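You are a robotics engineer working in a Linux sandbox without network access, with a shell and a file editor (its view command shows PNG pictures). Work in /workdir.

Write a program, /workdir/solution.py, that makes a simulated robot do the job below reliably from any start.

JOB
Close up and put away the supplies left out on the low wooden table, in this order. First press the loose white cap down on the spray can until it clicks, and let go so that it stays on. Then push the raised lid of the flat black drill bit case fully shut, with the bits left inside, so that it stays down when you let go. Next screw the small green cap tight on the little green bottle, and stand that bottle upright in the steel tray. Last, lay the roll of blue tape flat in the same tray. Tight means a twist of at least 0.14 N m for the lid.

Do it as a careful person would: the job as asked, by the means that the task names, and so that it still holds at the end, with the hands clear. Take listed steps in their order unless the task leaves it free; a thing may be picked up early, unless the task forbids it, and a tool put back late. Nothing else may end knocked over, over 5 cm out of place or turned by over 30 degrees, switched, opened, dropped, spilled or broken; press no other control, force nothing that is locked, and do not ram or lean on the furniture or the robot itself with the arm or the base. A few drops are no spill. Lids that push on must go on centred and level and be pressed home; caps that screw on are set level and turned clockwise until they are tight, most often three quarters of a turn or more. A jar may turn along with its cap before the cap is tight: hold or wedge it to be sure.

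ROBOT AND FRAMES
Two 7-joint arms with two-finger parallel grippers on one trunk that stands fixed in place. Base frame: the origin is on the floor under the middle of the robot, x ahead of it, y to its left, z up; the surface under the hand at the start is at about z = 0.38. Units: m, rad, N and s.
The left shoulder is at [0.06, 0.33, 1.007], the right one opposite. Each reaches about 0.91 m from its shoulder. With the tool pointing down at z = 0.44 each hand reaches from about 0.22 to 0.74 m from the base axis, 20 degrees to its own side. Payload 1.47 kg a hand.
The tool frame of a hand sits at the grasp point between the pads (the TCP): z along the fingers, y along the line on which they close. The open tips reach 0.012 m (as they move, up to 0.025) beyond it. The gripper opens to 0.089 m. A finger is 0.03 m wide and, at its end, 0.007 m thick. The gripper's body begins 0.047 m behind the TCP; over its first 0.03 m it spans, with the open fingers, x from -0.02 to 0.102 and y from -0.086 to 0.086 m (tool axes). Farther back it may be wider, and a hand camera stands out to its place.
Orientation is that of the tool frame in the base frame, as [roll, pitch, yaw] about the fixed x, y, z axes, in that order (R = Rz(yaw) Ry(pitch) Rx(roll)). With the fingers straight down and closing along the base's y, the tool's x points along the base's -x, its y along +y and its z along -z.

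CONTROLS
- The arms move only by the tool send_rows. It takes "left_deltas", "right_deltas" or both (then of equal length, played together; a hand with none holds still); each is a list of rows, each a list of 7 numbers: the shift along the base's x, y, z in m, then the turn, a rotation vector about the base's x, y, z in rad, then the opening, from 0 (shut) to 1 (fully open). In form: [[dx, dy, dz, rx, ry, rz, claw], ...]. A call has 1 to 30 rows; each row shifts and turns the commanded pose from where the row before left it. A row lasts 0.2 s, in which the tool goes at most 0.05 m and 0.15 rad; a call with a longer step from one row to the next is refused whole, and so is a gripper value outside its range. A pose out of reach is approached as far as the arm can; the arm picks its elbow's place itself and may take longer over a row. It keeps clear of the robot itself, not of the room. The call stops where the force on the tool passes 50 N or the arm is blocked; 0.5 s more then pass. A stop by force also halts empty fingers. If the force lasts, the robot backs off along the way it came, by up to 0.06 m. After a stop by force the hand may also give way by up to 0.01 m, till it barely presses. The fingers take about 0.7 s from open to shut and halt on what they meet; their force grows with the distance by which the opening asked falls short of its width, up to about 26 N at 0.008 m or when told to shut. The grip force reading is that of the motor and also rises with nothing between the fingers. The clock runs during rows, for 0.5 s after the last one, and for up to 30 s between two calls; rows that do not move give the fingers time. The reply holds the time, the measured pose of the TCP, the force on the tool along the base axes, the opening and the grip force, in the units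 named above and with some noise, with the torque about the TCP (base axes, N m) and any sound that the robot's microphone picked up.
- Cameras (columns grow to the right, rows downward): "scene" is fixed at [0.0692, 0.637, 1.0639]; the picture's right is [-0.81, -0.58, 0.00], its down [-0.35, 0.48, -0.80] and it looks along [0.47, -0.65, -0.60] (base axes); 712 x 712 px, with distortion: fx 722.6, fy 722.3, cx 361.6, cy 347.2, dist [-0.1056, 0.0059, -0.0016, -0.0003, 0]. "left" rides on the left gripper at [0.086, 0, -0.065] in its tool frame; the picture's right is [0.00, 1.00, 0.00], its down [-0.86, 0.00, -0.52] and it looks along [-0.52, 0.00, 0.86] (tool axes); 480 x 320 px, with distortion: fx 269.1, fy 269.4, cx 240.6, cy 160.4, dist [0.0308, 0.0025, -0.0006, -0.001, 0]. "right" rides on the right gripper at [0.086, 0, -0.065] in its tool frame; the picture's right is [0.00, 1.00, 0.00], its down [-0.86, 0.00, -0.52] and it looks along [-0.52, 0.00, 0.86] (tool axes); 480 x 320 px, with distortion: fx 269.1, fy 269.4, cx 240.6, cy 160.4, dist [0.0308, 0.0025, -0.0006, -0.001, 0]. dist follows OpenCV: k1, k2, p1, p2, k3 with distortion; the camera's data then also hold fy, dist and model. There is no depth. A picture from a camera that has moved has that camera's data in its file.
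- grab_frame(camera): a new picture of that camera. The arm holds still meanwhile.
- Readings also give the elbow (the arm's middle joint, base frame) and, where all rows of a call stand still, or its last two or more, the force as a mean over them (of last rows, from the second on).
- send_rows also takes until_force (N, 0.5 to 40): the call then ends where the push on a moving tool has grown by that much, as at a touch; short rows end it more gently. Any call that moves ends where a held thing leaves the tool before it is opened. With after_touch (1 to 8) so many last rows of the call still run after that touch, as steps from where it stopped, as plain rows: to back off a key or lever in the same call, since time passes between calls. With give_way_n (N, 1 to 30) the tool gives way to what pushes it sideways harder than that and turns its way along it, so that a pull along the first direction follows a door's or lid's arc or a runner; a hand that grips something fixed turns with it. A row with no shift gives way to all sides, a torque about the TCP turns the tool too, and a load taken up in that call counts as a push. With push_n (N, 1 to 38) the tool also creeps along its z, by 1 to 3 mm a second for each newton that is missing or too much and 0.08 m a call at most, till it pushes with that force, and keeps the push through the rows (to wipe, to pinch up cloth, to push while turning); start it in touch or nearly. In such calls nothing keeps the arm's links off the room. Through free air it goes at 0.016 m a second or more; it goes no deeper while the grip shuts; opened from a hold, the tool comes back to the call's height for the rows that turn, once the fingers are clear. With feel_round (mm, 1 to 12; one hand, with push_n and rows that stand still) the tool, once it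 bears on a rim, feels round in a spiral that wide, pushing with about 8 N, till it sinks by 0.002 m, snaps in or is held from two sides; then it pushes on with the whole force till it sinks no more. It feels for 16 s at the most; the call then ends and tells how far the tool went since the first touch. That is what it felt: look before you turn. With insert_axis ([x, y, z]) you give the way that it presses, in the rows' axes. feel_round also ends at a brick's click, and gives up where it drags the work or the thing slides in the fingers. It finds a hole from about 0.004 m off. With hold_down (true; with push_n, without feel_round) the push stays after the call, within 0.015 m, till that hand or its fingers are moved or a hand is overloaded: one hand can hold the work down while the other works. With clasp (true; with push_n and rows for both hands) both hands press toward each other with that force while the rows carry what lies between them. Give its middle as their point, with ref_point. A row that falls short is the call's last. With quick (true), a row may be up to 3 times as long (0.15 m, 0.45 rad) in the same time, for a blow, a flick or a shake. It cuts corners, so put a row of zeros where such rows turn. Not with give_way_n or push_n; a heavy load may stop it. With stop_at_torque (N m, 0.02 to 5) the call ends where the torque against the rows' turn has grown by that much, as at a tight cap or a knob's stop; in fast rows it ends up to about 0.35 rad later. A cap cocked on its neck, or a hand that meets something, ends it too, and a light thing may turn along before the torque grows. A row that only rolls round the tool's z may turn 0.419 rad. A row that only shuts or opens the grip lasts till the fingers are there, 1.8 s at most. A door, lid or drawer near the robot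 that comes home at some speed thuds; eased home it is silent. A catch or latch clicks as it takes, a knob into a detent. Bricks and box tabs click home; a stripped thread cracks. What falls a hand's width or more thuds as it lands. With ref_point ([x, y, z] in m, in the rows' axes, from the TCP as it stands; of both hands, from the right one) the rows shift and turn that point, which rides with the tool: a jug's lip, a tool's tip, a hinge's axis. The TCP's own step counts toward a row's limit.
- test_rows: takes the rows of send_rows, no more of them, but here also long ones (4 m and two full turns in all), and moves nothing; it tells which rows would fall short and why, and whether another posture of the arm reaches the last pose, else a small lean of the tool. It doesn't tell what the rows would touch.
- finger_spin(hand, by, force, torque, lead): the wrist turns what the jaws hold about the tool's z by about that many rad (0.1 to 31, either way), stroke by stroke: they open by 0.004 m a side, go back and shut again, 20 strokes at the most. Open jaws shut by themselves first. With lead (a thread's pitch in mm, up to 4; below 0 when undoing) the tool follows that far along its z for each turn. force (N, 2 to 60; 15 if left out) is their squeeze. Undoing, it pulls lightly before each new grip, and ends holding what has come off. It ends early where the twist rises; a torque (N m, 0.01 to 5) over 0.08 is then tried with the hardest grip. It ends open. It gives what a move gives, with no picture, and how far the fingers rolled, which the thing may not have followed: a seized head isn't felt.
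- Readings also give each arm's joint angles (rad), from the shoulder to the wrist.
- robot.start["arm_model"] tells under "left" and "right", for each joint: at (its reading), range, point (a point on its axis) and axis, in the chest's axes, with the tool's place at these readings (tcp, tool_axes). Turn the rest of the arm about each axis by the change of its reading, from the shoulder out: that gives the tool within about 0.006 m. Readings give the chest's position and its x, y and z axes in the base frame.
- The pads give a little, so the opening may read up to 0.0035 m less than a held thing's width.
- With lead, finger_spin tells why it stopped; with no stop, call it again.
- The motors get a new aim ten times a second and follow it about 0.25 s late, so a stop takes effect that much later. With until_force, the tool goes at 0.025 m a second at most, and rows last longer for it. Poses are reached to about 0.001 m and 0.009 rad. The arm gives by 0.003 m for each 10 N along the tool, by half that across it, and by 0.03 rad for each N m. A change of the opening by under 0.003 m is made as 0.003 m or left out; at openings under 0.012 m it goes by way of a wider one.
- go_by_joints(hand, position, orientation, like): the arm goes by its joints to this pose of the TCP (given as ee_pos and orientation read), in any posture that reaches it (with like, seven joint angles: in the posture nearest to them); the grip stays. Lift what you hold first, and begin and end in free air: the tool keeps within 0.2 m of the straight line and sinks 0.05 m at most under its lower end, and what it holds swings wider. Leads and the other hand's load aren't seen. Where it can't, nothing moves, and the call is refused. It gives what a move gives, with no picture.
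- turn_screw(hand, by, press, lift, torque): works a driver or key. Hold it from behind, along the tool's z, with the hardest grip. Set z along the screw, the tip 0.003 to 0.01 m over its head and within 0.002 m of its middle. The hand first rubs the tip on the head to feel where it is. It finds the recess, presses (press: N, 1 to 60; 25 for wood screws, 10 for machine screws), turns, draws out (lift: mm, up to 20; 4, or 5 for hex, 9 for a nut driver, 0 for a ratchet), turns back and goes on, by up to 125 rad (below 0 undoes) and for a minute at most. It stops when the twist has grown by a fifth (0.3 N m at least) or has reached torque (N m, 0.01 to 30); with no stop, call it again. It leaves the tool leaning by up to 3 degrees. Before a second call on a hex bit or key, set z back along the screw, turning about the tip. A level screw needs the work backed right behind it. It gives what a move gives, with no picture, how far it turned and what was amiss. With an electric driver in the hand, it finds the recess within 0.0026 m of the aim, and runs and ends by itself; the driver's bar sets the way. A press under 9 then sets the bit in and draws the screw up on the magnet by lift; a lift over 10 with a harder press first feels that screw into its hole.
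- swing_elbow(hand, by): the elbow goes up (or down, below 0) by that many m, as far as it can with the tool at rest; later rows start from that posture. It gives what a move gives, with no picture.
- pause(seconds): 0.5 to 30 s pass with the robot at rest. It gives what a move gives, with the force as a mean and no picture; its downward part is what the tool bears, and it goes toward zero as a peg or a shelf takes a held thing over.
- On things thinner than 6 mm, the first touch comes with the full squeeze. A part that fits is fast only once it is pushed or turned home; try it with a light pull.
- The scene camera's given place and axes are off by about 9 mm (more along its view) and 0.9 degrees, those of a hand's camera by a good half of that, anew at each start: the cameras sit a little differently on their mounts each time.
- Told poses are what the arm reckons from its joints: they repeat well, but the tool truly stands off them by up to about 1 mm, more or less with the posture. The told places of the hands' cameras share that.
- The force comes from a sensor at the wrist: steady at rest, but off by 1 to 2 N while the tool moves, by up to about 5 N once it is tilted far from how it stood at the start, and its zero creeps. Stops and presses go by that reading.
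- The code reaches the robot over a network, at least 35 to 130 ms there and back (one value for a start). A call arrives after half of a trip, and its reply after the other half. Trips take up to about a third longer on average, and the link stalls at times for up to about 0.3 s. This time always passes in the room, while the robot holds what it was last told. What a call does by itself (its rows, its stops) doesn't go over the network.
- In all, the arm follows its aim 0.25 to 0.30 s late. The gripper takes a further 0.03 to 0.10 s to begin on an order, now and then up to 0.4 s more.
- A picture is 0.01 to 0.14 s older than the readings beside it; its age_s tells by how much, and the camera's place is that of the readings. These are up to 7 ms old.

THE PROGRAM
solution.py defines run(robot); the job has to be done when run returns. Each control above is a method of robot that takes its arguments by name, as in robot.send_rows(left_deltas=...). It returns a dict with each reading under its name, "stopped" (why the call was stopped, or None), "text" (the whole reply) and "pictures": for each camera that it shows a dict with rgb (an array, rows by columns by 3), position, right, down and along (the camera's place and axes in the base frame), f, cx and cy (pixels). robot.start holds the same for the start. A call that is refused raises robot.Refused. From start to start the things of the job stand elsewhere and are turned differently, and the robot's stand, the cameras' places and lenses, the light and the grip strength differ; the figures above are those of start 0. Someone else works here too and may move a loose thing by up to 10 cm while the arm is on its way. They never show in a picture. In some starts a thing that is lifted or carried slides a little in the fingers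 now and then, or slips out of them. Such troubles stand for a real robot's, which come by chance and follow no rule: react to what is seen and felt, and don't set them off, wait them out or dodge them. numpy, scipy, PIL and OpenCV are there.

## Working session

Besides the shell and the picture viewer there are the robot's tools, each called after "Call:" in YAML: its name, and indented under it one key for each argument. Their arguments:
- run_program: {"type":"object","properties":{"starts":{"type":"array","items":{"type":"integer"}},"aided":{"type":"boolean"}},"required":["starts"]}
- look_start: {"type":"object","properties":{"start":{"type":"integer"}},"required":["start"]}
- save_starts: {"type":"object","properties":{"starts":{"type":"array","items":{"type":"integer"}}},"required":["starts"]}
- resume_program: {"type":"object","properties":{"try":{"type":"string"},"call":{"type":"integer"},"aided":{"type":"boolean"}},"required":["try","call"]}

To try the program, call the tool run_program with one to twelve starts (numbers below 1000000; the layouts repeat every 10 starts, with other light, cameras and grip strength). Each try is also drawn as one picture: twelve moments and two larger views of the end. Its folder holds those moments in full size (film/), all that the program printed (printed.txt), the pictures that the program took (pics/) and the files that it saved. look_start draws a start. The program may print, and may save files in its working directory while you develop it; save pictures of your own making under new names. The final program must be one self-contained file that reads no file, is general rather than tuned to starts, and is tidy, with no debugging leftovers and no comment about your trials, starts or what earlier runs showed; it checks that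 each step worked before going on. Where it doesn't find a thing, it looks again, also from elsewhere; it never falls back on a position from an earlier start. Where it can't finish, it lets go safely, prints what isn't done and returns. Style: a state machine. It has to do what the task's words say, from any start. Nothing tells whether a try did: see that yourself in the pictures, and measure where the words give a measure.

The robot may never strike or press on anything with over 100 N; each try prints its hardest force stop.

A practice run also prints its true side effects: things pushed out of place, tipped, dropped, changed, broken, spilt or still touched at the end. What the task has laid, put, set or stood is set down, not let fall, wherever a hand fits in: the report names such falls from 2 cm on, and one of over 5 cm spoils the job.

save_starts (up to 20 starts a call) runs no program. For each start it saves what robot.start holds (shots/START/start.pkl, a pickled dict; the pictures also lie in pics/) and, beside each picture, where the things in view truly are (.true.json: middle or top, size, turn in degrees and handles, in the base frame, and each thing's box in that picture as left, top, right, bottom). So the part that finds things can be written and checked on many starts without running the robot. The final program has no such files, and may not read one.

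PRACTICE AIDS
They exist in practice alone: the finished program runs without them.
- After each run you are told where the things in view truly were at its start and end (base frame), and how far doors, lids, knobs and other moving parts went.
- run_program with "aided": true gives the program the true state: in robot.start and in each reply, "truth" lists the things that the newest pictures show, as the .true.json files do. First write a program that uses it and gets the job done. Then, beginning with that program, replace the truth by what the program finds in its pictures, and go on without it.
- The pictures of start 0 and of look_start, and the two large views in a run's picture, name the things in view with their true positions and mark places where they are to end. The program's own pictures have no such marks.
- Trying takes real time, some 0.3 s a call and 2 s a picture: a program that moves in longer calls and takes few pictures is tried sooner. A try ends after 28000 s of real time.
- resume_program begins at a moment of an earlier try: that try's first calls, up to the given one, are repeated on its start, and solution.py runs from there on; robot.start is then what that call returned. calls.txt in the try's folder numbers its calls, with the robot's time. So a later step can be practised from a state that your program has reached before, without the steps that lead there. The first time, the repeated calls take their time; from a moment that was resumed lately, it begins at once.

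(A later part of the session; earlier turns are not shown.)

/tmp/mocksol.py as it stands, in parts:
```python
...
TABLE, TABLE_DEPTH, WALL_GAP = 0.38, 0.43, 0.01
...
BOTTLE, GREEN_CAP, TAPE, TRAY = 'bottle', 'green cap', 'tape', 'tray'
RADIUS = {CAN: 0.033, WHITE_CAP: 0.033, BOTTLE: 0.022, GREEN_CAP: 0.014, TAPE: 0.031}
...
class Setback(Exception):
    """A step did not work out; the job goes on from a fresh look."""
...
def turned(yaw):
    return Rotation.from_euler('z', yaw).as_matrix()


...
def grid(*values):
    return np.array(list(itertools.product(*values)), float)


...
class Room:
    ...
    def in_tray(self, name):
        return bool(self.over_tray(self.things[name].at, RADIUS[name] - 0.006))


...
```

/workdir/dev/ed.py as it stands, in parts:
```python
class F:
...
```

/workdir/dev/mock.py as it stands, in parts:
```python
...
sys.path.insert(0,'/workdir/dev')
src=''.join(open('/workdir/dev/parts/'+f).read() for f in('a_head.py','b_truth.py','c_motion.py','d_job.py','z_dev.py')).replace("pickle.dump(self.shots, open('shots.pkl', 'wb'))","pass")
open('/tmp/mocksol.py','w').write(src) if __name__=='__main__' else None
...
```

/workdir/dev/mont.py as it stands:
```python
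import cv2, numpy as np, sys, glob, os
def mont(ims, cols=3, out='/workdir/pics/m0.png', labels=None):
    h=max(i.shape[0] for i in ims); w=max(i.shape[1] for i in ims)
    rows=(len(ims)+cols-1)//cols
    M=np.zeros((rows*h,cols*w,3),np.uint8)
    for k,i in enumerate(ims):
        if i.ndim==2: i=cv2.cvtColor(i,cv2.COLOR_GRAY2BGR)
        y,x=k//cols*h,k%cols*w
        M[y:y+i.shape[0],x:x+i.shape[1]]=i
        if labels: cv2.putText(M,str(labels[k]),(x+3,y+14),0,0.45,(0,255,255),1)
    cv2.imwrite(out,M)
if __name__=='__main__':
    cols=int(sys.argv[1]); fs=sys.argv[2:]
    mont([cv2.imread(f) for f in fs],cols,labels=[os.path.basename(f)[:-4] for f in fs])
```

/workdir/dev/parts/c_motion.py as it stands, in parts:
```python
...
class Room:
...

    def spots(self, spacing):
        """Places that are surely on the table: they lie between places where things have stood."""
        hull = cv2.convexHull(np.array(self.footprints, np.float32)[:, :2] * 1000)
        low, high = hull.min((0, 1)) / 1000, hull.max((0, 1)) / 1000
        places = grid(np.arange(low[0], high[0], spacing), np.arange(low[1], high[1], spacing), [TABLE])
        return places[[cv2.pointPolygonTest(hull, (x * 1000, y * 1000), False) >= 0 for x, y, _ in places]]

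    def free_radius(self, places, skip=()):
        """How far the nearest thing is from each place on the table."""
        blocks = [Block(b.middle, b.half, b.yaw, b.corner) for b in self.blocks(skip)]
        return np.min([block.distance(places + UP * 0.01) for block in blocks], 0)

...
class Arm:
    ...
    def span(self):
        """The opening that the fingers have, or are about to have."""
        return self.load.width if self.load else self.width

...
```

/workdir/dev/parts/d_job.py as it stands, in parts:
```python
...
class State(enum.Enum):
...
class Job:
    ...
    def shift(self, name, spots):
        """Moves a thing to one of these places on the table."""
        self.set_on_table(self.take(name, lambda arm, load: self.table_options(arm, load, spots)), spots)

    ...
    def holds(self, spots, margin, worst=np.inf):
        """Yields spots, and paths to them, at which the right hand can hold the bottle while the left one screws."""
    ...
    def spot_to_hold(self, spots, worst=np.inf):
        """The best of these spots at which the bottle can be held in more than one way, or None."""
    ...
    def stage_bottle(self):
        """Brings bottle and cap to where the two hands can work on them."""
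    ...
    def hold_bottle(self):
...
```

```bash
cd /workdir/dev; sed -n 381,740p parts/d_job.py; cat parts/z_dev.py
```

```text
    def survey(self):
        self.look_round()
        if ONLY_SURVEY: return State.END  #DEV
        return self.next_step()

    def can_options(self, arm, load):
        paths = self.placings(arm, load, self.things[CAN].at + CAP_SEAT[CAN] * UP, 0.06)
        return self.options(arm, paths, FULL, [CAN], load=load)

    def fetch_white_cap(self):
        self.fetch(WHITE_CAP, self.can_options, CAN)
        return State.FIT_WHITE_CAP

    def put_on(self, arm, body, plan, clearance, settle):
        """Lowers the cap in hand till it sits on its can or bottle; `settle` helps it if it stays too high."""
        name = arm.load.name
        for _ in range(3):
            _, path = self.approach(body, plan)
            seat = TABLE + CAP_SEAT[body]
            if self.lower(arm, np.append(self.things[body].at[:2], seat), path[0, 3], clearance, body):
                if settle(arm.foot[2] - seat):
                    return
            arm.go(moved(arm.aim, up=max(0.0, path[0, 2] - arm.aim[2])))
        raise Setback(f'the {name} does not come down on the {body}')

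    def fit_white_cap(self):
        arm = next(arm for arm in self.arms if arm.load)
        self.put_on(arm, CAN, lambda: self.can_options(arm, arm.load), 0.04, lambda height: abs(height) < 0.009)
        self.clicked = self.press(arm, 17.0, 0.014)
        arm.grip(FULL)
        self.things[CAN].closed = True
        arm.go(moved(arm.aim, up=0.07))
        if not self.sight.find(CAN, [self.sight.look(arm)]) or not self.things[CAN].closed:
            self.clicked = False
            raise Setback('the white cap did not stay on the can')
        return self.next_step()

    def press(self, arm, force, depth):
        """Presses down by steps till it snaps or the force is reached, and eases off. Returns whether it snapped."""
        rest, start = arm.read('contact_force')[2], arm.aim[2]
        while not self.link.snapped and start - arm.aim[2] < depth and arm.read('contact_force')[2] - rest < force:
            arm.nudge(up=-0.002)
        snapped = self.link.snapped
        arm.nudge(up=max(arm.pose[2] - arm.aim[2], 0.0), rows=2)
        return snapped

    def press_white_cap(self):
        top = CAP_SEAT[CAN] + HEIGHT[WHITE_CAP]

        def plan():
            options = []
            for arm, tilt in itertools.product(self.arms, TILTS):
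                tips = pose_of(self.things[CAN].at + UP * (top + 0.015 * np.sin(tilt)), yaws_of(arm.side), tilt)
                tips = moved(drawn_back(tips, tip_length(0.0)), 0.012 * np.sign(tilt) * heading(tips[:, 3]))
                options += self.options(arm, descent(tips, 0.05, 0.0), FULL, [CAN])
            return options

        arm, path = self.approach(CAN, plan)
        arm.grip(0.0)
        if arm.feel(moved(path[-1], up=-0.006)):
            snapped = self.press(arm, 30.0, 0.024)
            self.clicked = snapped or arm.pose[2] - path[-1, 2] < 0.0015
        arm.go(path[0])
        arm.grip(FULL)
        if not self.clicked:
            raise Setback('the white cap does not go home')
        return self.next_step()

    def lid_options(self):
        """Paths that begin over the case, come down behind its lid and sweep the lid shut."""
        case, options = self.things[CASE], []
        back = heading(case.yaw)
        angles = np.radians([90, 90, 90, 70, 50, 30, 15, 0])[:, None]
        lid = case.at + CASE_SIZE[0] * back + (CASE_SIZE[2] + 0.005) * UP
        lid = lid + 0.044 * (np.sin(angles) * UP - np.cos(angles) * back) + (0.012 + 0.004 * np.sin(angles)) * back
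        lid[:2] += (0.018 - 0.056 * min(np.cos(case.lid), 0.0)) * back
        lid[0] += 0.06 * UP
        lid[-1] = lid[-2] * [1, 1, 0] + (TABLE + 0.0255) * UP
        for arm, tilt, aside in itertools.product(self.arms, TILTS[:4], (-0.035, 0.0, 0.035)):
            yaws = yaws_of(arm.side)[:, None]
            sweep = pose_of(lid + aside * heading(case.yaw + np.pi / 2) + 0.015 * np.sin(tilt) * UP, yaws, tilt)
            sweep = drawn_back(sweep, tip_length(0.0))
            above = drawn_back(pose_of(case.at + CASE_SIZE[2] * UP, yaws, tilt), 0.135)
            extra = 0.5 * np.abs(np.sin(yaws[:, 0] - case.yaw)) + 15 * abs(aside) + self.room.cost(arm.side, above, FULL, [CASE])
            options += self.options(arm, np.concatenate([above, (above + sweep[:, :1]) / 2, sweep], 1), 0.0, [CASE], extra)
        return options

    def shut_case(self):
        arm, (above, _, over, behind, *arc, shut) = self.approach(CASE, self.lid_options)
        arm.grip(0.0)
        arm.go(over)
        if arm.feel(behind):
            arm.go(over)
            raise Setback('something is in the way behind the lid')
        arm.feel(*arc, force=8.0)
        touched = arm.feel(moved(shut, up=-0.006))
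        if touched:
            self.press(arm, 10.0, 0.012)
        self.shut = touched and abs(arm.pose[2] - shut[2]) < 0.004
        arm.go(moved(arm.aim, up=0.06), above)
        arm.grip(FULL)
        if not (self.sight.find(CASE, [self.sight.look(arm)]) and self.things[CASE].closed and self.shut):
            raise Setback('the lid of the case is not down')
        return self.next_step()

    def holds(self, spots, margin, worst=np.inf):
        """Yields spots, and paths to them, at which the right hand can hold the bottle while the left one screws."""
        rows = np.array([[*spot, bearing('right', spot) + off_line, tilt] for spot in spots
                         for off_line in np.arange(-0.9, -0.25, 0.075) for tilt in (0.87, 0.96)])
        spot, yaw, tilt = rows[:, :3], rows[:, 3], rows[:, 4]
        cost = 4 * np.abs(apart(spot, SHOULDER['right']) - 0.54) + np.abs(yaw - bearing('right', spot) + 0.5) + 4 * (0.96 - tilt)
        cost += self.room.cost('right', hold_path(spot, yaw, tilt), FULL, [BOTTLE])
        cost += self.room.cost('left', screw_path(spot, yaw), 0.04, [BOTTLE, GREEN_CAP, 'right'])
        if GREEN_CAP in self.things:
            cost += 20 * np.clip(0.2 - apart(spot, self.things[GREEN_CAP].at), 0, None)
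        cost += sum(10 * (apart(spot, other) < 0.03) for other in self.awkward)
        for i in np.argsort(cost)[:300]:
            if cost[i] >= worst:
                return
            hold = hold_path(spot[i], yaw[i], tilt[i])
            if self.room_to_screw(spot[i], hold, margin):
                print('    hold', rows[i], 'cost %.2f' % cost[i], 'rank', (cost < cost[i]).sum())  #DEV
                yield spot[i], hold

    def room_to_screw(self, spot, hold, margin, way=()):
        """Whether the right arm, having come by this way to hold the bottle, leaves the left one room to screw."""
        left, right = self.arms
        aside, strokes = aside_of(hold), screw_path(spot, hold[-1, 3])
        _, holder = right.trail(right.chain.straight(right.home), [right.home, *way, *hold], self.room, margin)
        joints, _ = left.trail(left.chain.straight(left.home), [left.home, aside], self.room)
        if holder is None or joints is None:
            return False
        joints = left.chain.swung(joints[-1], aside, ELBOW_OUT)
        _, screwer = left.trail(joints, [aside, moved(strokes[0], up=0.06), *strokes], self.room)
        return screwer is not None and link_gap(screwer, holder[-1]).min() > 0.02 + margin / 15

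    def spot_to_hold(self, spots, worst=np.inf):
        """The best of these spots at which the bottle can be held in more than one way, or None."""
        ways = collections.Counter()
        for spot, _ in self.holds(spots, 0.22, worst):
            ways[tuple(spot)] += 1
            if ways[tuple(spot)] == 2:
                return tuple(spot)
        return None

    def stage_bottle(self):
        """Brings bottle and cap to where the two hands can work on them."""
        if not self.things[BOTTLE].closed:
            paths = self.placings(self.left, grasp_of(GREEN_CAP, 0.0), self.things[GREEN_CAP].at, 0.07)
            if self.room.cost('left', paths, 0.05, [GREEN_CAP]).min() > 8:
                self.shift(GREEN_CAP, self.free_spots(GREEN_CAP, [0.45, 0.25]))
        if not self.room.in_tray(BOTTLE) and self.spot_to_hold([self.things[BOTTLE].at], 5.0):
            return State.HOLD_BOTTLE
        spots = self.room.spots(0.02)
        spot = self.spot_to_hold(spots[self.room.free_radius(spots, [BOTTLE]) > RADIUS[BOTTLE] + 0.015])
        if not spot:
            raise Setback('there is no room to hold the bottle')
        self.shift(BOTTLE, np.array(spot))
        return State.HOLD_BOTTLE

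    def hold_bottle(self):
        arm, bottle = self.right, self.things[BOTTLE]
        self.park(self.left)
        self.park(arm)
        arm.go(arm.home)
        arm.straighten()
        holds = list(itertools.islice(self.holds([bottle.at], 0.1), 5))
        self.awkward.append(bottle.at)
        for spot, path in holds:
            if self.travel(arm, [*path, *path[-2::-1]], lambda way: self.room_to_screw(spot, path, 0.08, way)):
                self.hold = path
                break
        else:
            raise Setback('the bottle cannot be held where it stands')
        for pose in self.hold[1:3]:
            arm.go(pose)
            if not self.sight.confirm(BOTTLE, self.sight.look(arm), 0.012):
                raise Setback('the bottle is not where it stood')
            self.things[BOTTLE] = bottle
        if arm.feel(*self.hold[3:], force=5.0):
            raise Setback('the holding hand met something')
        arm.settle(self.hold[-1])
        if abs(arm.grip(0.0) - 2 * RADIUS[BOTTLE]) > 0.005:
            raise Setback('the bottle is not between the fingers')
        self.awkward.pop()
        self.sight.faint.add(BOTTLE)
        if not self.things[BOTTLE].closed:
            return State.FETCH_GREEN_CAP
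        self.elbow_out()
        return State.TIGHTEN

    def elbow_out(self):
        if not self.travel(self.left, [aside_of(self.hold)]):
            raise Setback('the screwing hand cannot get ready')
        self.left.swing(ELBOW_OUT)

    def let_bottle_go(self):
        left, right = self.arms
        if left.pose[2] < 0.7 and self.travel(left, [aside_of(self.hold)]):
            left.swing(ELBOW_UP)
        self.park(left)
        path, self.hold = self.hold, None
        self.sight.faint.discard(BOTTLE)
        right.grip(FULL)
        right.go(*[pose for pose in path[-2::-1] if pose[2] > right.pose[2]])
        self.park(right)
        if not left.load:
            left.go(left.home)
            left.straighten()

    def neck_options(self, *_):
        return [(0.0, self.left, screw_path(self.things[BOTTLE].at, self.hold[-1, 3]))]

    def fetch_green_cap(self):
        self.take(GREEN_CAP, lambda arm, load: [(0.0, arm, aside_of(self.hold)[None])], [self.left], [0.0])
        self.elbow_out()
        return State.SEAT_GREEN_CAP

    def seat_green_cap(self):
        def settle(height):
            if 0.004 < height < 0.014:
                arm.nudge(rows=2, push_n=8, feel_round=4)
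            return abs(arm.foot[2] - TABLE - CAP_SEAT[BOTTLE]) < 0.004

        arm = self.left
        self.put_on(arm, BOTTLE, self.neck_options, 0.02, settle)
        self.things[BOTTLE].at = np.append(arm.foot[:2], TABLE)
        self.things[BOTTLE].closed, self.screwed = True, 0.0
        arm.grip(0.04)
        return State.TIGHTEN

    def tighten(self):
        arm = self.left
        path = screw_path(self.things[BOTTLE].at, self.hold[-1, 3])
        if apart(arm.pose, path[0]) > 0.01:
            _, path = self.approach(BOTTLE, self.neck_options)
            arm.grip(0.04)
        start, twist = path[1], 0.0
        for _ in range(14):
            sunk = 0.0025 * min(self.screwed / 4.7, 1.0)
            arm.settle(moved(start, up=-0.0005 - sunk))
            rest = arm.read('torque')[2]
            if abs(arm.grip(0.0) - 2 * RADIUS[GREEN_CAP]) > 0.003:
                raise Setback('the green cap is not between the fingers')
            stopped = twist > 0.08 or arm.nudge(-0.0004, -2 * STROKE, 8, stop_at_torque=0.13)
            twist = arm.read('torque')[2] - rest
            while (stopped or twist > 0.08) and twist < TIGHT and start[3] - arm.pose[3] < 2 * STROKE + 0.1:
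                arm.nudge(yaw=-0.04)
                twist = arm.read('torque')[2] - rest
            self.screwed += start[3] - arm.pose[3]
            print('    screwed %.2f twist %.2f holder %.2f' % (self.screwed, twist, self.right.read('torque')[2]))  #DEV
            arm.grip(0.04)
            if twist >= TIGHT:
                break
        else:
            raise Setback('the green cap does not get tight')
        if self.screwed < 2.5:
            raise Setback('the green cap is cocked')
        self.tight = True
        arm.go(moved(arm.aim, up=0.07))
        self.let_bottle_go()
        return self.next_step()

    def tray_points(self, name):
        """Places on the tray's floor for a thing, clear of the walls and of what lies there."""
        tray = self.things[TRAY]
        x, y = np.subtract(TRAY_FLOOR[:2], RADIUS[name] + 0.005)
        inward, across = (np.arange(4) * 0.004, np.linspace(-y, y, 5)) if name == TAPE else ([0.0], [-y / 2, 0.0, y / 2])
        local = grid(np.outer([-1, 1], np.subtract(x, inward)).ravel(), across, [TRAY_FLOOR[2]])
        return tray.at + local @ turned(tray.yaw).T

    def tray_options(self, arm, load, points, extra):
        paths = self.placings(arm, load, points, 0.04)
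        return self.options(arm, paths, load.release, (), np.repeat(extra, len(paths) // len(points)), load)

    def room_for_tape(self, point):
        """What it would cost to lay the tape in the tray with the bottle standing on this point."""
        bottle = self.things.get(BOTTLE)
        self.things[BOTTLE] = Thing(BOTTLE, point, closed=True)
        points = self.tray_points(TAPE)
        points = points[apart(points, point) > 0.06]
        cost = min(self.tray_options(arm, grasp_of(TAPE, 0.0), points, np.zeros(len(points)))[0][0] for arm in self.arms)
        self.things.pop(BOTTLE)
        if bottle:
            self.things[BOTTLE] = bottle
        return min(cost, 50.0)

    def stow(self, name):
        def choices():
            points = self.tray_points(name)
            if name == TAPE:
                points = points[apart(points, self.things[BOTTLE].at) > 0.055]
            extra = np.array([0.0 if name == TAPE else self.room_for_tape(point) for point in points])
            return points, extra + sum(30 * np.exp(-apart(points, point) / 0.008) for point in blocked)

        blocked = []
        places = choices()
        arm = self.fetch(name, lambda arm, load: self.tray_options(arm, load, *places), TRAY)
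        for _ in range(3):
            _, path = self.approach(TRAY, lambda: self.tray_options(arm, arm.load, *choices()))
            if self.set_down(arm, path, TRAY):
                view = self.sight.look(arm)
                self.sight.find(TRAY, [view])
                if not self.sight.find(name, [view]) or not self.room.in_tray(name):
                    raise Setback(f'the {name} is not in the tray')
                return self.next_step()
            blocked.append(arm.foot)
        raise Setback(f'the {name} does not come down on the floor of the tray')

    def stow_bottle(self):
        return self.stow(BOTTLE)

    def stow_tape(self):
        return self.stow(TAPE)

    def check(self):
        for arm in self.arms:
            self.park(arm)
        self.look_round()
        if self.open_steps():
            raise Setback(self.open_steps()[0][1])
        print('the job is done')
        return State.END

    def free_hands(self):
        for arm in self.arms:
            if not arm.load and not (arm is self.right and self.hold is not None):
                arm.grip(max(arm.width, arm.read('opening') + 0.012))
        if self.hold is not None:
            self.let_bottle_go()
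        for arm in self.arms:
            if arm.load:
                self.set_on_table(arm, self.free_spots(arm.load.name, [max(arm.pose[0], 0.42), arm.pose[1]]))
        for arm in self.arms:
            self.park(arm)
            arm.grip(FULL)

    def recover(self):
        self.free_hands()
        return State.SURVEY

    def give_up(self):
        try:
            self.free_hands()
        except Setback as setback:
            print(f'  setback: {setback}')
        for _, words in self.open_steps():
            print(f'not done: {words}')
        return State.END


def run(robot):
    Job(robot).run()


STD=('time','left_ee','left_ori','left_con','left_tor','left_ope','left_fin','left_joint ','left_elb','right_ee','right_ori','right_con','right_tor','right_ope','right_fin','right_joint ','right_elb','chest','left joints','right joints')
np.set_printoptions(precision=4, suppress=True, linewidth=200)
def trace(link, control, a):
    l = link.reply; h = a.get('hand') or ('left' if 'left_deltas' in a else 'right')
    extra = [x[:150] for x in l['text'].split('\n') if not x.startswith(STD + ('stops so', 'left_mean', 'right_mean'))]
    R = Rotation.from_euler('xyz', l[h+'_orientation']).as_matrix()
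    print('   ', h[0], l['time'], l[h+'_ee_pos'], 'yaw %.2f tilt %.2f' % (np.arctan2(-R[0,1], R[1,1]), np.arccos(-R[2,2])), 'F', l[h+'_contact_force'], 'Tz', l[h+'_torque'][2], 'o', l[h+'_opening'], 'q', np.round(l[h+'_joint angles'], 1).tolist(), *extra)
ONLY_SURVEY = False
import pickle
SHOTS, TRUE = [], {}
TNAMES = {'spray can': CAN, 'empty oil bottle': BOTTLE, 'insulating tape': TAPE, 'parts tray': TRAY}
def record(sight, arm, r):
    SHOTS.append(dict(cam=arm.side, pic=r['pictures'][arm.side], truth=r.get('truth'), pose=(arm.pose[:3], arm.axes), opening=float(arm.read('opening')), load=arm.load and arm.load.name, held=arm.load and vars(arm.load.held(arm)), tag='', mount=sight.mounts[arm.side].copy(), known={n: dict(vars(t)) for n, t in sight.things.items()}))
    pickle.dump(SHOTS[-1], open('shots.seq', 'ab'))
    print('    look', len(SHOTS) - 1)
    for t in r.get('truth') or []:
        n = (WHITE_CAP if max(t['size']) > 0.04 else GREEN_CAP) if t['name'] == 'lid' else TNAMES.get(t['name'], t['name'])
        if n in RADIUS and n in TRUE and (apart(t['centre'], TRUE[n]['centre']) > 0.004 and not (arm.load and arm.load.name == n) or abs(t['tilt'] - TRUE[n]['tilt']) > 1): print('    truth', n, t['centre'], 'tilt', t['tilt'])
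        TRUE[n] = t
def report(sight, views, best, scores, reach):
    t = TRUE.get(best.name)
    print('    SEE', best.name, 'reach', reach, best.at, 'yaw %.2f' % best.yaw * (best.name in (CASE, TRAY)), 'closed' * best.closed, np.round(scores, 2), '' if t is None else 'err %s' % np.round(1000 * (best.at - t['centre'])[:2], 1))
def report_load(sight, arm, view, seen):
    held = view.load; t = TRUE.get(held.name); R = turned(arm.pose[3])
    print('    HELD', held.name, *(['unseen'] if not seen else ['%.2f' % seen.score, np.round(1000 * (seen.at - held.at) @ R, 1), 'lean %.2f' % (seen.axis @ R[:, 0])]), '' if t is None else 'true %s tilt %s' % (np.round(1000 * (t['centre'] - held.at - UP * t['size'][2] / 2) @ R, 1), t['tilt']))
```

```bash
cd /workdir/dev; cat parts/b_vision.py; cat t14.py t25.py mk.sh
```

```text
# ---------------------------------------------------------------- sight

# What a fit has to score where the thing was last seen. Elsewhere it needs STRANGE more;
# a thing that has been missed though it stayed put is hard to make out, and needs FAINT less.
LEAST_SCORE = {TRAY: 0.42, CAN: 0.27, BOTTLE: 0.36, CASE: 0.44, TAPE: 0.48, GREEN_CAP: 0.42, WHITE_CAP: 0.3}
STRANGE, FAINT = 0.07, 0.1
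BODY_OF = {WHITE_CAP: CAN, GREEN_CAP: BOTTLE}
LID_ANGLES = (0.0, 0.25, 0.6, 1.0, 1.4, 1.75, 2.05)
SLIDING = np.diag([0.01, 0.01, 0, 0, 0, 0.1])[[0, 1, 5]]


def states_of(thing):
    """The thing open and closed, as far as it can be either."""
    if thing.name == CASE:
        return [replace(thing, lid=lid, closed=lid == 0) for lid in LID_ANGLES]
    return [replace(thing, closed=closed) for closed in ((False, True) if thing.name in CAP_SEAT else (False,))]


def held_as_seen(view, pivot, resting):
    """The load of a view as it truly lies, or None.

    While it rests on the table its height is known. Once it is lifted it slides up or down
    between the pads far more easily than forth or back, and only the bottle is long enough to swing.
    """
    held, matcher = view.load, Matcher([view], [], held=True)
    ahead, across, _ = turned(held.yaw).T
    long = held.name == BOTTLE
    spread = [0.002, 0.002, 0.0] if resting else [0.0015 if long else 0.0002, 0.0005, 0.004]
    freedom = np.vstack([np.pad(np.diag(spread) @ [ahead, across, UP], ((0, 0), (0, 3))),
                         0.02 * (long and not resting) * np.append(np.cross(across, held.at - pivot), across)])
    slides = grid(np.arange(-0.008, 0.0081, 0.002), [0.0] if resting else np.arange(-0.02, 0.0141, 0.002)) @ [ahead, UP]

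    def doubt(slide):
        return (10 if long or resting else 30) * np.abs(slide @ ahead) + 2 * np.abs(slide @ UP)

    likely = np.argsort(doubt(slides) - matcher.scores(held, slides, COARSE, 80))[:5]
    fits = [matcher.refined(replace(held, at=held.at + slide), freedom) for slide in [0.0, *slides[likely]]]
    best = max(fits, key=lambda fit: matcher.score(fit) - doubt(fit.at - held.at))
    best.score = matcher.score(best)  #DEV
    return best if matcher.score(best) > 0.2 else None


class Sight:
    """Takes pictures with the hands' cameras and keeps what the room knows up to date."""

    def __init__(self, robot, room):
        self.robot, self.room, self.things = robot, room, room.things
        self.mounts = {side: np.zeros(6) for side in SHOULDER}
        self.missed, self.faint = set(), set()

    def look(self, arm, resting=False):
        """A new view from this hand. If it holds something, that is measured again too."""
        reply = self.robot.grab_frame(camera=arm.side)
        fingers = finger_corners(arm.pose[:3], arm.axes, arm.read('opening'))
        view = View(reply['pictures'][arm.side], self.mounts[arm.side], fingers, arm.load and arm.load.held(arm))
        record(self, arm, reply)  #DEV
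        if arm.load:
            self.inspect_load(arm, view, resting)
        return view

    def find_wall(self, views):
        self.room.wall = self.room.wall or wall_line(views)
        if not self.room.wall:
            raise Setback('the back edge of the table is not to be seen')

    def places(self, middle, reach, step):
        """Points of the table top round a middle."""
        offsets = np.arange(-(reach // step), reach // step + 1) * step
        places = grid(middle[0] + offsets, middle[1] + offsets, [TABLE])
        depth = self.room.wall[1] - places @ heading(self.room.wall[0])
        return places[(apart(places, middle) < reach) & (depth > 0) & (depth < TABLE_DEPTH + 0.02) & (places[:, 0] > 0.18)]

    def locate(self, name, views, middle, reach, was=None):
        """The best fit of a thing within reach of a place, and by how much it scores over the least.

        With `was`, the thing is taken to be turned much like that.
        """
        matcher = Matcher(views, [thing for thing in self.things.values() if thing.name not in (name, TRAY)])
        distance = min(view.eye[2] for view in views) - TABLE - HEIGHT.get(name, 0) / 2
        step = (0.017 if name in (CASE, TRAY) else 0.014) * max(distance, 0.08)
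        yaws = {TRAY: np.arange(20) * np.pi / 20, CASE: np.arange(24) * np.pi / 12}.get(name, [0.0])
        if was and len(yaws) > 1:
            yaws = was.yaw + np.array([-0.1, 0.0, 0.1])
        states = states_of(Thing(name, np.zeros(3)))[::5 if name == CASE else 1]
        places = self.places(middle, reach, step)
        if name != TRAY and TRAY in self.things:
            places = places[self.room.free_radius(places, [name, TRAY]) > 0]
            places[:, 2] += TRAY_FLOOR[2] * self.room.over_tray(places)
        guesses = matcher.guesses([replace(state, yaw=yaw) for state in states for yaw in yaws], places, step, 3 if was else 6)
        guesses += [was] if was else []
        if not guesses:
            return None, -1.0
        freedom = SLIDING[:3 if len(yaws) > 1 else 2]
        best = max((matcher.refined(guess, freedom) for guess in guesses), key=matcher.score)
        flips = (0.0, np.pi) if name == CASE else (0.0,)
        fits = [matcher.refined(replace(state, yaw=wrap(state.yaw + flip)), freedom) for flip in flips for state in states_of(best)]
        best = max(fits, key=matcher.evidence)
        report(self, views, best, [matcher.score(best)] + [matcher.evidence(fit) / (abs(matcher.evidence(best)) + 1) for fit in fits if len(fits) > 1], reach)  #DEV
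        return best, matcher.score(best) - LEAST_SCORE[name] + (FAINT * (name in self.faint) if was else -STRANGE)

    def note(self, thing):
        """Keeps where a thing is. The tray, alike either way round, keeps the nearer turn; a cap lying about is not on."""
        if thing.name == TRAY and TRAY in self.things:
            thing.yaw = self.things[TRAY].yaw + wrap(2 * (thing.yaw - self.things[TRAY].yaw)) / 2
        self.things[thing.name] = thing
        for cap, body in BODY_OF.items():
            if cap in self.things and body in self.things:
                self.things[body].closed = False

    def accept(self, name, thing, margin):
        """Keeps a new fit of a known thing if it is good enough. Returns whether it was."""
        if margin < 0:
            self.missed.add(name)
            return False
        if name in self.missed and apart(thing.at, self.things[name].at) < 0.004:
            self.faint.add(name)
        self.missed.discard(name)
        self.note(thing)
        return True

    def confirm(self, name, view, within=0.006):
        """Whether a thing is still where it was, give or take a little; its place is made more exact."""
        was = self.things[name]
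        thing, margin = self.locate(name, [view], was.at, within + 0.002, was)
        return apart(thing.at, was.at) < within and self.accept(name, replace(was, at=thing.at, yaw=thing.yaw), margin)

    def find(self, name, views, anywhere=False):
        """Looks for a thing where it was and then all round there. Returns whether it was found."""
        was = self.things[name]
        fits = [self.locate(name, views, was.at, 0.012, was)]
        if anywhere or fits[0][1] < STRANGE + FAINT * (name in self.faint):
            fits.append(self.locate(name, views, was.at, 0.15))
        return self.accept(name, *max(fits, key=lambda fit: fit[1]))

    def survey(self, views):
        """Finds everything on the table anew. A cap that is nowhere else has to be seen on its can or bottle."""
        first = not self.room.footprints
        if first:
            calibrate(views, self.room.wall)
            self.room.wall = wall_line(views) or self.room.wall
        for name in set(self.things) - {TRAY}:
            del self.things[name]
        missing = []
        for name in LEAST_SCORE:
            body = self.things.get(BODY_OF.get(name))
            thing, margin = self.locate(name, views, (0.45, 0.0), 0.65)
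            if margin > (0.15 if body and body.closed else 0.0):
                self.note(thing)
            elif not (body and body.closed):
                missing.append(name)
        if missing:
            raise Setback(f'the {missing[0]} is not to be seen')
        if first:
            self.room.footprints = [thing.at for thing in self.things.values()]
            self.room.bolts = self.bolts(views)

    def bolts(self, views):
        """Stretches along a long wall of the tray (both ends, in its frame) where small parts break up the straight edges."""
        tray, along = self.things[TRAY], np.arange(-0.048, 0.0481, 0.002)
        local = np.array([[grid(along, [side * y], [0.012]) for y in (0.042, 0.024)] for side in (-1, 1)])
        rough, seen = 0.0, 1e-6
        for view in views:
            pixels = view.project(tray.at + local @ turned(tray.yaw).T)
            grey, clear = sample(view.tints, pixels)[..., 0], sample(view.clear, pixels).min(-1, keepdims=True)
            rough, seen = rough + clear * np.tanh(np.abs(np.gradient(grey, axis=-1)) / 0.1), seen + clear
        excess = cv2.blur(-np.diff(rough / seen, axis=1)[:, 0], (7, 1))
        side = np.clip(excess, 0, None).sum(1).argmax()
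        found = np.pad(excess[side] > max(0.5 * excess.max(), 0.1), 1)
        print('    bolts', np.clip(excess, 0, None).sum(1), local[side, 0, np.flatnonzero(np.diff(found)).reshape(-1, 2) - [0, 1], 0].tolist())  #DEV
        return local[side, 0, np.flatnonzero(np.diff(found)).reshape(-1, 2) - [0, 1]]

    def inspect_load(self, arm, view, resting):
        """Measures how the load lies in the hand."""
        held = held_as_seen(view, arm.pose[:3], resting)
        report_load(self, arm, view, held)  #DEV
        if held:
            arm.load.foot = (held.at - arm.pose[:3]) @ arm.axes
            if abs((held.axis - view.load.axis) @ heading(held.yaw)) > 0.035:
                arm.load.level = arm.pose[4] + np.arcsin(held.axis @ heading(held.yaw))
            view.load = held
import sys,io,contextlib,numpy as np
import mock; S=mock.S
seed=int(sys.argv[1]); what=sys.argv[2]
orig=S.Job.reach
def ttb(self,options,w):
    try: return orig(self,options,w)
    except S.Setback:
        sys.stdout=sys.__stdout__
        print('FAILED',w)
        for cost,arm,path in sorted((o for o in options if np.isfinite(o[0])),key=lambda o:o[0])[:2]:
            print('cost',cost,arm.side,arm.aim,path[0],arm.joints)
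            for k,way in enumerate(self.routes(arm,path[0])):
                whole=[*way,*path[1:]]
                tr=arm.chain.follow(arm.joints,S.sampled([arm.aim,*whole],0.01),0.08)
                tr2=arm.chain.follow(arm.joints,S.sampled([arm.aim,*whole],0.01),-9)
                t,links=arm.trail(arm.joints,[arm.aim,*whole],self.room)
                o=self.other(arm)
                print(' way',np.round(way,2).tolist(),'follow',tr is not None,'trail',t is not None, None if t is None else S.link_gap(links,o.chain.links(o.joints)).min().round(3), None if tr2 is None else np.array([arm.chain.margins(q) for q in tr2]).min(0).round(2))
        print({n:t.at for n,t in self.things.items()})
        raise SystemExit
S.Job.reach=ttb
sys.stdout=io.StringIO()
S.run(mock.Mock(seed))
import sys,numpy as np,io,contextlib,cv2,itertools,time
import mock; from mock import S
from mont import mont
def setup(seed):
    m=mock.Mock(seed); J=S.Job(m)
    with contextlib.redirect_stdout(io.StringIO()): J.look_round()
    J.things.pop(S.WHITE_CAP); J.things[S.CAN].closed=True; J.things[S.CASE].lid=0; J.things[S.CASE].closed=True
    return J
def one(seed):
    J=setup(seed); room=J.room; K=700
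    px=lambda p:(int(K*(0.45-p[1])),int(K*(0.85-p[0])))
    im=np.full((int(K*.7),int(K*.9),3),255,np.uint8)
    for b in room.blocks()[1:]:
        c=S.grid([-1,1],[-1,1],[0])[[0,1,3,2]]*b.half@S.turned(b.yaw).T+b.middle
        cv2.polylines(im,[np.int32([px(p) for p in c])],True,(0,0,0),1)
    cv2.polylines(im,[np.int32([px(p) for p in cv2.convexHull(np.float32(room.footprints)[:,:2].copy())[:,0]])],True,(255,0,255),1)
    spots=S.grid(np.arange(.26,.76,.025),np.arange(-.42,.42,.025),[S.TABLE]); d=room.wall[1]-spots@S.heading(room.wall[0])
    spots=spots[(d>.04)&(d<.41)&(room.free_radius(spots,[S.BOTTLE])>.037)]
    for spot in spots:
        rows=S.grid(np.arange(-0.9,-0.25,0.15),(0.87,0.96)); yaw=S.bearing('right',spot)+rows[:,0]; tilt=rows[:,1]; sp=np.tile(spot,(len(rows),1))
        a=room.cost('right',S.hold_path(sp,yaw,tilt),S.FULL,[S.BOTTLE]); b=room.cost('left',S.screw_path(sp,yaw),0.04,[S.BOTTLE,S.GREEN_CAP,'right'])
        col=(200,200,200); r=2
        if np.isfinite(a).any(): col=(255,150,0); r=3
        ok=np.flatnonzero(np.isfinite(a+b))
        if len(ok):
            col=(0,0,255); r=4; n=sum(J.room_to_screw(spot,S.hold_path(spot,yaw[i],tilt[i]),0.22) for i in ok)
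            if n: col=(0,170,0); r=3+min(n,5)
            elif any(J.room_to_screw(spot,S.hold_path(spot,yaw[i],tilt[i]),0.1) for i in ok): col=(0,220,220)
        cv2.circle(im,px(spot),r,col,-1)
    return im
if __name__=='__main__':
    from multiprocessing import Pool
    seeds=[int(x) for x in sys.argv[1:]]
    with Pool(2) as p: mont(p.map(one,seeds),3,labels=[str(s) for s in seeds])
# mock summary: only runs with something to report
OMP_NUM_THREADS=1 python3 mock.py $1 $2 > /tmp/mk_$1_$2.out 2>&1
grep -c DONE /tmp/mk_$1_$2.out
sed -E 's/ -?[0-9]+\.[0-9]+(r[0-9]+)?//g; s/setback \(note\) swing dev//; s/-?[0-9.]+,,\]//g' /tmp/mk_$1_$2.out | grep -E "FAIL|setback|Error" | cut -c1-220 | head -40
```

```bash
cd /workdir/dev; cat > /tmp/e1.py <<'EOF'
import sys; sys.path.insert(0,'/workdir/dev')
from ed import F
f=F('c_motion.py')
f.span('    def spots(self, spacing):','    def free_radius(', '''    def spots(self, spacing):
        """Places that are surely on the table: things have stood farther out, both along the wall and across."""
        axes = turned(self.wall[0])
        corners = np.array(self.footprints) @ axes
        low, high = corners.min(0), corners.max(0)
        return grid(np.arange(low[0], high[0], spacing), np.arange(low[1], high[1], spacing), [TABLE]) @ axes.T

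''')
EOF
cat ed.py; python3 /tmp/e1.py; grep -n "def spots" -A9 parts/c_motion.py; cat mock.py | head -170
```

```text
class F:
    def __init__(s,n): s.p='/workdir/dev/parts/'+n; s.s=open(s.p).read()
    def rep(s,a,b):
        assert s.s.count(a)==1,(s.s.count(a),a); s.s=s.s.replace(a,b); open(s.p,'w').write(s.s)
    def span(s,a,b,new):
        i=s.s.index(a); j=s.s.index(b,i) if b else len(s.s); s.s=s.s[:i]+new+s.s[j:]; open(s.p,'w').write(s.s)
177:    def spots(self, spacing):
178-        """Places that are surely on the table: things have stood farther out, both along the wall and across."""
179-        axes = turned(self.wall[0])
180-        corners = np.array(self.footprints) @ axes
181-        low, high = corners.min(0), corners.max(0)
182-        return grid(np.arange(low[0], high[0], spacing), np.arange(low[1], high[1], spacing), [TABLE]) @ axes.T
183-
184-    def free_radius(self, places, skip=()):
185-        """How far the nearest thing is from each place on the table."""
186-        blocks = [Block(b.middle, b.half, b.yaw, b.corner) for b in self.blocks(skip)]
"""kinematic mock for planner tests"""
import numpy as np, pickle, sys, io, contextlib, copy, time, importlib.util, os
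from scipy.spatial.transform import Rotation as Rot
sys.path.insert(0,'/workdir/dev')
src=''.join(open('/workdir/dev/parts/'+f).read() for f in('a_head.py','b_truth.py','c_motion.py','d_job.py','z_dev.py')).replace("pickle.dump(self.shots, open('shots.pkl', 'wb'))","pass")
open('/tmp/mocksol.py','w').write(src) if __name__=='__main__' else None
sys.path.insert(0,'/tmp'); import mocksol as S
from ds import load
A=-0.579; n=np.array([np.cos(A),np.sin(A)]); t=np.array([-n[1],n[0]])
LAY=[load(k) for k in range(10)]
LAY=[(T,{s['cam']:s['pose'] for s in Sh if s['tag']=='start'}) for Sh,T in LAY]
SIZE={'spray can':(.033,.179),'wcap':(.033,.051),'empty oil bottle':(.022,.128),'gcap':(.014,.016),'insulating tape':(.031,.019)}
class Refused(Exception): pass
def layout(seed):
    rng=np.random.default_rng(seed); T,poses=copy.deepcopy(LAY[seed%10])
    if seed<10: return T,poses
    piv=np.array(T['drill bit case lid']['pivot'][:2]); wall=0.614+(piv-[0.538,0.06])@n
    def put(nm,s,d): T[nm]['centre'][:2]=list(n*(wall-d)+t*(piv@t+s))
    def ok():
        r=S.Room(); sg=S.Sight.__new__(S.Sight); sg.room=r; sg.T={}; sg.first=False; sg.rng=np.random.default_rng(0); sg.note(list(T.values())); sg.survey([])
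        for nm in (S.CAN,S.WHITE_CAP,S.BOTTLE,S.GREEN_CAP,S.TAPE):
            p=r.things[nm].at
            if r.free_radius(p[None],[nm])[0]<S.RADIUS[nm]+0.015: return False
            if not(0.055<wall-p[:2]@n<0.40 and (p[:2]-piv)@t<0.23): return False
        tr=r.things[S.TRAY]; pts=tr.at+S.grid([-.08,-.04,0,.04,.08],[-.055,0,.055],[0])@S.turned(tr.yaw).T
        return r.free_radius(pts,[S.TRAY]).min()>-0.012 and min(b.distance(pts+[0,0,.01]).min() for b in S.blocks_of(r.things[S.CASE]))>0.01 and 0.1<wall-tr.at[:2]@n<0.40
    T0=copy.deepcopy(T)
    while True:
        T.update(copy.deepcopy(T0))
        if seed%20<10:
            put('spray can',rng.uniform(-.43,-.03),rng.uniform(.06,.21)); put('empty oil bottle',rng.uniform(.03,.23),rng.uniform(.06,.17))
            put('insulating tape',rng.uniform(-.08,.06),rng.uniform(.29,.39)); put('parts tray',rng.uniform(-.23,-.1),rng.uniform(.19,.39)); T['parts tray']['yaw']=rng.uniform(-180,180)
        else:
            nm=rng.choice(list(SIZE)+['parts tray']); a=rng.uniform(0,6.28); T[nm]['centre'][:2]=list(np.array(T[nm]['centre'][:2])+rng.uniform(.04,.1)*np.array([np.cos(a),np.sin(a)]))
        with contextlib.redirect_stdout(io.StringIO()):
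            if ok(): return T,poses
class Mock:
    Refused=Refused
    def __init__(s,seed):
        s.T,poses=layout(seed); s.cmd={h:[np.array(poses[h][0]),poses[h][1]] for h in('left','right')}; s.open={h:.0888 for h in s.cmd}; s.held={h:None for h in s.cmd}; s.t=0; s.calls=0
        s.model=pickle.load(open(f'/workdir/shots/{seed%10}/start.pkl','rb'))['arm_model']; s.chain={h:S.Chain(h,s.model[h],[0,0,1.007]) for h in s.cmd}; s.q={h:s.chain[h].rest.copy() for h in s.cmd}; s.cmd={h:[s.chain[h].tcp,np.diag([-1,1,-1.])] for h in s.cmd}
        s.cap0=LAY[seed%10][0]['gcap']['centre']; s.scoot=(9,0); s.armgap=9
        s.thread=0; s.twist=0; s.F={h:0 for h in s.cmd}; s.pen={h:0 for h in s.cmd}; s.snapped=False
        s.start=s.reply(); s.start['truth']=s.truth(); s.start['pictures']={}; s.start['arm_model']=s.model; s.start['chest position']=[0,0,1.007]
    def truth(s): return copy.deepcopy(list(s.T.values()))
    def reply(s,text='',stopped=None):
        r=dict(text=text,stopped=stopped,time=round(s.t,1))
        for h,(p,R) in s.cmd.items():
            r.update({h+'_ee_pos':(p+[0,0,s.pen[h]]).round(4).tolist(),h+'_orientation':Rot.from_matrix(R).as_euler('xyz').round(3).tolist(),h+'_contact_force':[0,0,s.pen[h]*1700],h+'_torque':[0,0,s.twist],h+'_opening':s.open[h],h+'_joint angles':s.q[h].round(3).tolist()})
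        return r
    def grab_frame(s,camera): return dict(pictures={camera:None},truth=s.truth())
    def go_by_joints(s,hand,position,orientation,like):
        c=s.chain[hand]; dev=max(np.linalg.norm(c.forward(q)[0]-position) for q in np.linspace(s.q[hand],like,9))
        if dev>0.06: print('  setback (note) swing dev %.3f'%dev)
        s.q[hand]=np.array(like); s.cmd[hand]=[np.array(position),Rot.from_euler('xyz',orientation).as_matrix()]; s.t+=2; return s.reply()
    def test_rows(s,**k): return dict(text='ok')
    def foot(s,nm): return np.array([*s.T[nm]['centre'][:2],s.T[nm]['foot_top_z'][0]])
    def setfoot(s,nm,f):
        H=SIZE[nm][1]; s.T[nm]['centre']=[f[0],f[1],f[2]+H/2]; s.T[nm]['foot_top_z']=[f[2],f[2]+H]
    def support(s,nm,f):
        if nm=='wcap' and S.apart(f,s.foot('spray can'))<.01: return .527
        if nm=='gcap' and S.apart(f,s.foot('empty oil bottle'))<.01: return .498
        return .384 if S.apart(f,s.T['parts tray']['centre'])<.06 else .38
    def send_rows(s,until_force=None,stop_at_torque=None,push_n=None,feel_round=None,**k):
        (key,rows),=k.items(); h=key[:-7]; s.calls+=1; s.t+=.5; text=''
        for r in rows:
            assert np.linalg.norm(r[:3])<=.05 and np.linalg.norm(r[3:6])<=.15 and 0<=r[6]<=1,r
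            s.t+=.2; p,R=s.cmd[h]; p=p+r[:3]; R=Rot.from_rotvec(r[3:6]).as_matrix()@R; s.cmd[h]=[p,R]; w=r[6]*.0888
            c=s.chain[h]
            for fr in (.25,.33,.5,1,1):
                x,Q,P,A=c.forward(s.q[h]); e=np.append(p-x,.3*Rot.from_matrix(R@Q.T).as_rotvec())*fr; J=np.hstack([np.cross(A,x-P),.3*A])
                s.q[h]=s.q[h]+J@np.linalg.solve(J.T@J+1e-4*np.eye(6),e)
            if h=='left':
                cap=s.cap0; L=c.links(s.q[h]); g=S.Block(np.array([cap[0]-.22,cap[1]+.31+.3,.41]),(.13,.3,.41)).distance(L).min()-.052
                if g<s.scoot[0]: s.scoot=(g,s.t)
            if s.held['right'] and s.held['right'][0]=='empty oil bottle' and h=='left':
                s.armgap=min(s.armgap,S.link_gap(c.links(s.q[h]),s.chain['right'].links(s.q['right'])))
            if c.margins(s.q[h]).min()<0: print('  LIMIT setback',h,s.q[h]); s.q[h]=np.clip(s.q[h],*c.limits)
            if s.held[h] and w>s.open[h]: s.held[h]=None; s.twist=0
            if not s.held[h]:
                s.open[h]=w
                if w==0:
                    for nm,(rad,H) in SIZE.items():
                        f=s.foot(nm); tip=p+.018*R[:,2]
                        if S.apart(tip,f)<.012 and f[2]<tip[2]<f[2]+H:
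                            s.held[h]=(nm,(f-p)@R); s.open[h]=.022 if nm=='empty oil bottle' and tip[2]-f[2]>.1 else 2*rad
                            if nm=='empty oil bottle' and tip[2]-f[2]>.1 and s.thread>0: s.open[h]=.028
                            if nm=='empty oil bottle' or nm=='gcap' and s.thread>0 and s.held['right']: 
                                if s.thread>0 and h=='left' and s.held['right']: continue
                            if nm=='gcap' and s.thread>0 and (h=='right' or not s.held['right']): s.held[h]=('empty oil bottle',(s.foot('empty oil bottle')-p)@R)
                    if s.held['right'] and h=='left' and S.apart(p,s.foot('gcap'))<.005 and s.foot('gcap')[2]>.49: s.held[h]=('gcap',(s.foot('gcap')-p)@R); s.open[h]=.028
            pen=0
            if s.held[h]:
                nm,off=s.held[h]; f=p+R@off; z=s.support(nm,f); pen=max(0,z-f[2]); f[2]+=pen
                if nm=='gcap' and z>.49 and f[2]<.5 and r[5]<-.02:
                    s.thread-=r[5]; s.twist=max(0,(s.thread-4.1)*.4); pen=0
                    if stop_at_torque and s.twist>stop_at_torque: return s.reply('stopped','torque')
                if nm=='empty oil bottle' and s.thread>0: s.setfoot('gcap',f+[0,0,.116])
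                s.setfoot(nm,f)
                if nm=='wcap' and z>.5 and pen>.007 and not s.snapped: s.snapped=True; text='heard: snap'
            elif w==0 and S.apart(p,s.T['drill bit case']['centre'])<.065:
                low=p[2]+.0243*R[2,2]-.015*abs(R[2,0]); pen=max(0,.4055-low)
                if pen: s.T['drill bit case lid']['now']=0
            s.pen[h]=pen
            if pen and until_force: s.cmd[h][0]=p+[0,0,pen]; s.pen[h]=0; return s.reply('stopped',"row's line")
        return s.reply(text)
def one(seed):
    o=io.StringIO(); t0=time.process_time()
    with contextlib.redirect_stdout(o):
        m=Mock(seed)
        try: S.run(m)
        except BaseException:
            import traceback; print(traceback.format_exc())
    txt=o.getvalue(); open(f'/tmp/mock{seed}.txt','w').write(txt)
    L=txt.split('\n'); costs=[l.split('cost')[1].split()[0]+('r'+l.split()[-1] if 'rank' in l else '') for l in L if ' cost ' in l]
    return f"{seed} {'DONE' if 'job is done' in txt else 'FAIL'} t={m.t:.0f} scoot={1000*m.scoot[0]:.0f}@{m.scoot[1]:.0f} arms={1000*m.armgap:.0f} calls={m.calls} cpu={time.process_time()-t0:.0f} {' '.join(costs)} "+' | '.join(l.strip() for l in L if 'setback' in l)[:200]+(txt[-500:] if 'Traceback' in txt else '')
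if __name__=='__main__':
    from multiprocessing import Pool
    with Pool(2) as p:
        for r in p.imap(one,range(int(sys.argv[1]),int(sys.argv[2]))): print(r,flush=True)
```

```bash
cd /workdir/dev; cat > /tmp/e1.py <<'EOF'
import sys; sys.path.insert(0,'/workdir/dev')
from ed import F
f=F('d_job.py')
f.span('    def spot_to_hold(','    def stage_bottle(', '''    def spot_to_hold(self, spots, margin=0.22, worst=np.inf):
        """The best of these spots at which the bottle can be held in more than one way, or None."""
        ways = collections.Counter()
        for spot, _ in self.holds(spots, margin, worst):
            ways[tuple(spot)] += 1
            if ways[tuple(spot)] == 2:
                return tuple(spot)
        return None

''')
f.span('        if not self.room.in_tray(BOTTLE) and self.spot_to_hold(','    def hold_bottle(','''        if not self.room.in_tray(BOTTLE) and self.spot_to_hold([self.things[BOTTLE].at], worst=5.0):
            return State.HOLD_BOTTLE
        for spacing, margin in ((0.02, 0.22), (0.012, 0.22), (0.012, 0.13)):
            spots = self.room.spots(spacing)
            spot = self.spot_to_hold(spots[self.room.free_radius(spots, [BOTTLE]) > RADIUS[BOTTLE] + 0.015], margin)
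            if spot:
                self.shift(BOTTLE, np.array(spot))
                return State.HOLD_BOTTLE
        raise Setback('there is no room to hold the bottle')

''')
EOF
python3 /tmp/e1.py; python3 mock.py 8 9 2>&1 | cut -c1-400; python3 t25.py 5 8 0 3 6 9 2>&1 | head
```

```text
8 DONE t=287 scoot=71@168 arms=34 calls=176 cpu=10 0.22 0.65 0.48 0.41 1.21 0.48 1.61 1.53 1.93 2.32 1.61 0.68 1.15 4.52r21 4.78r23 5.02r28 3.34 1.80 1.88 2.12 2.03 0.64 4.91r0 5.05r1 5.60r2 6.79r3 7.36r4 0.80 0.80 0.00 13.22 13.10 13.26 13.53 12.19 12.49 12.79 13.21 13.55 12.19 11.93 10.36 9.60 10.58 12.18 14.24 9.00 9.34 10.44 12.14 15.36 9.00 8.59 0.22 0.65 0.48 0.41 1.21 0.48 
```

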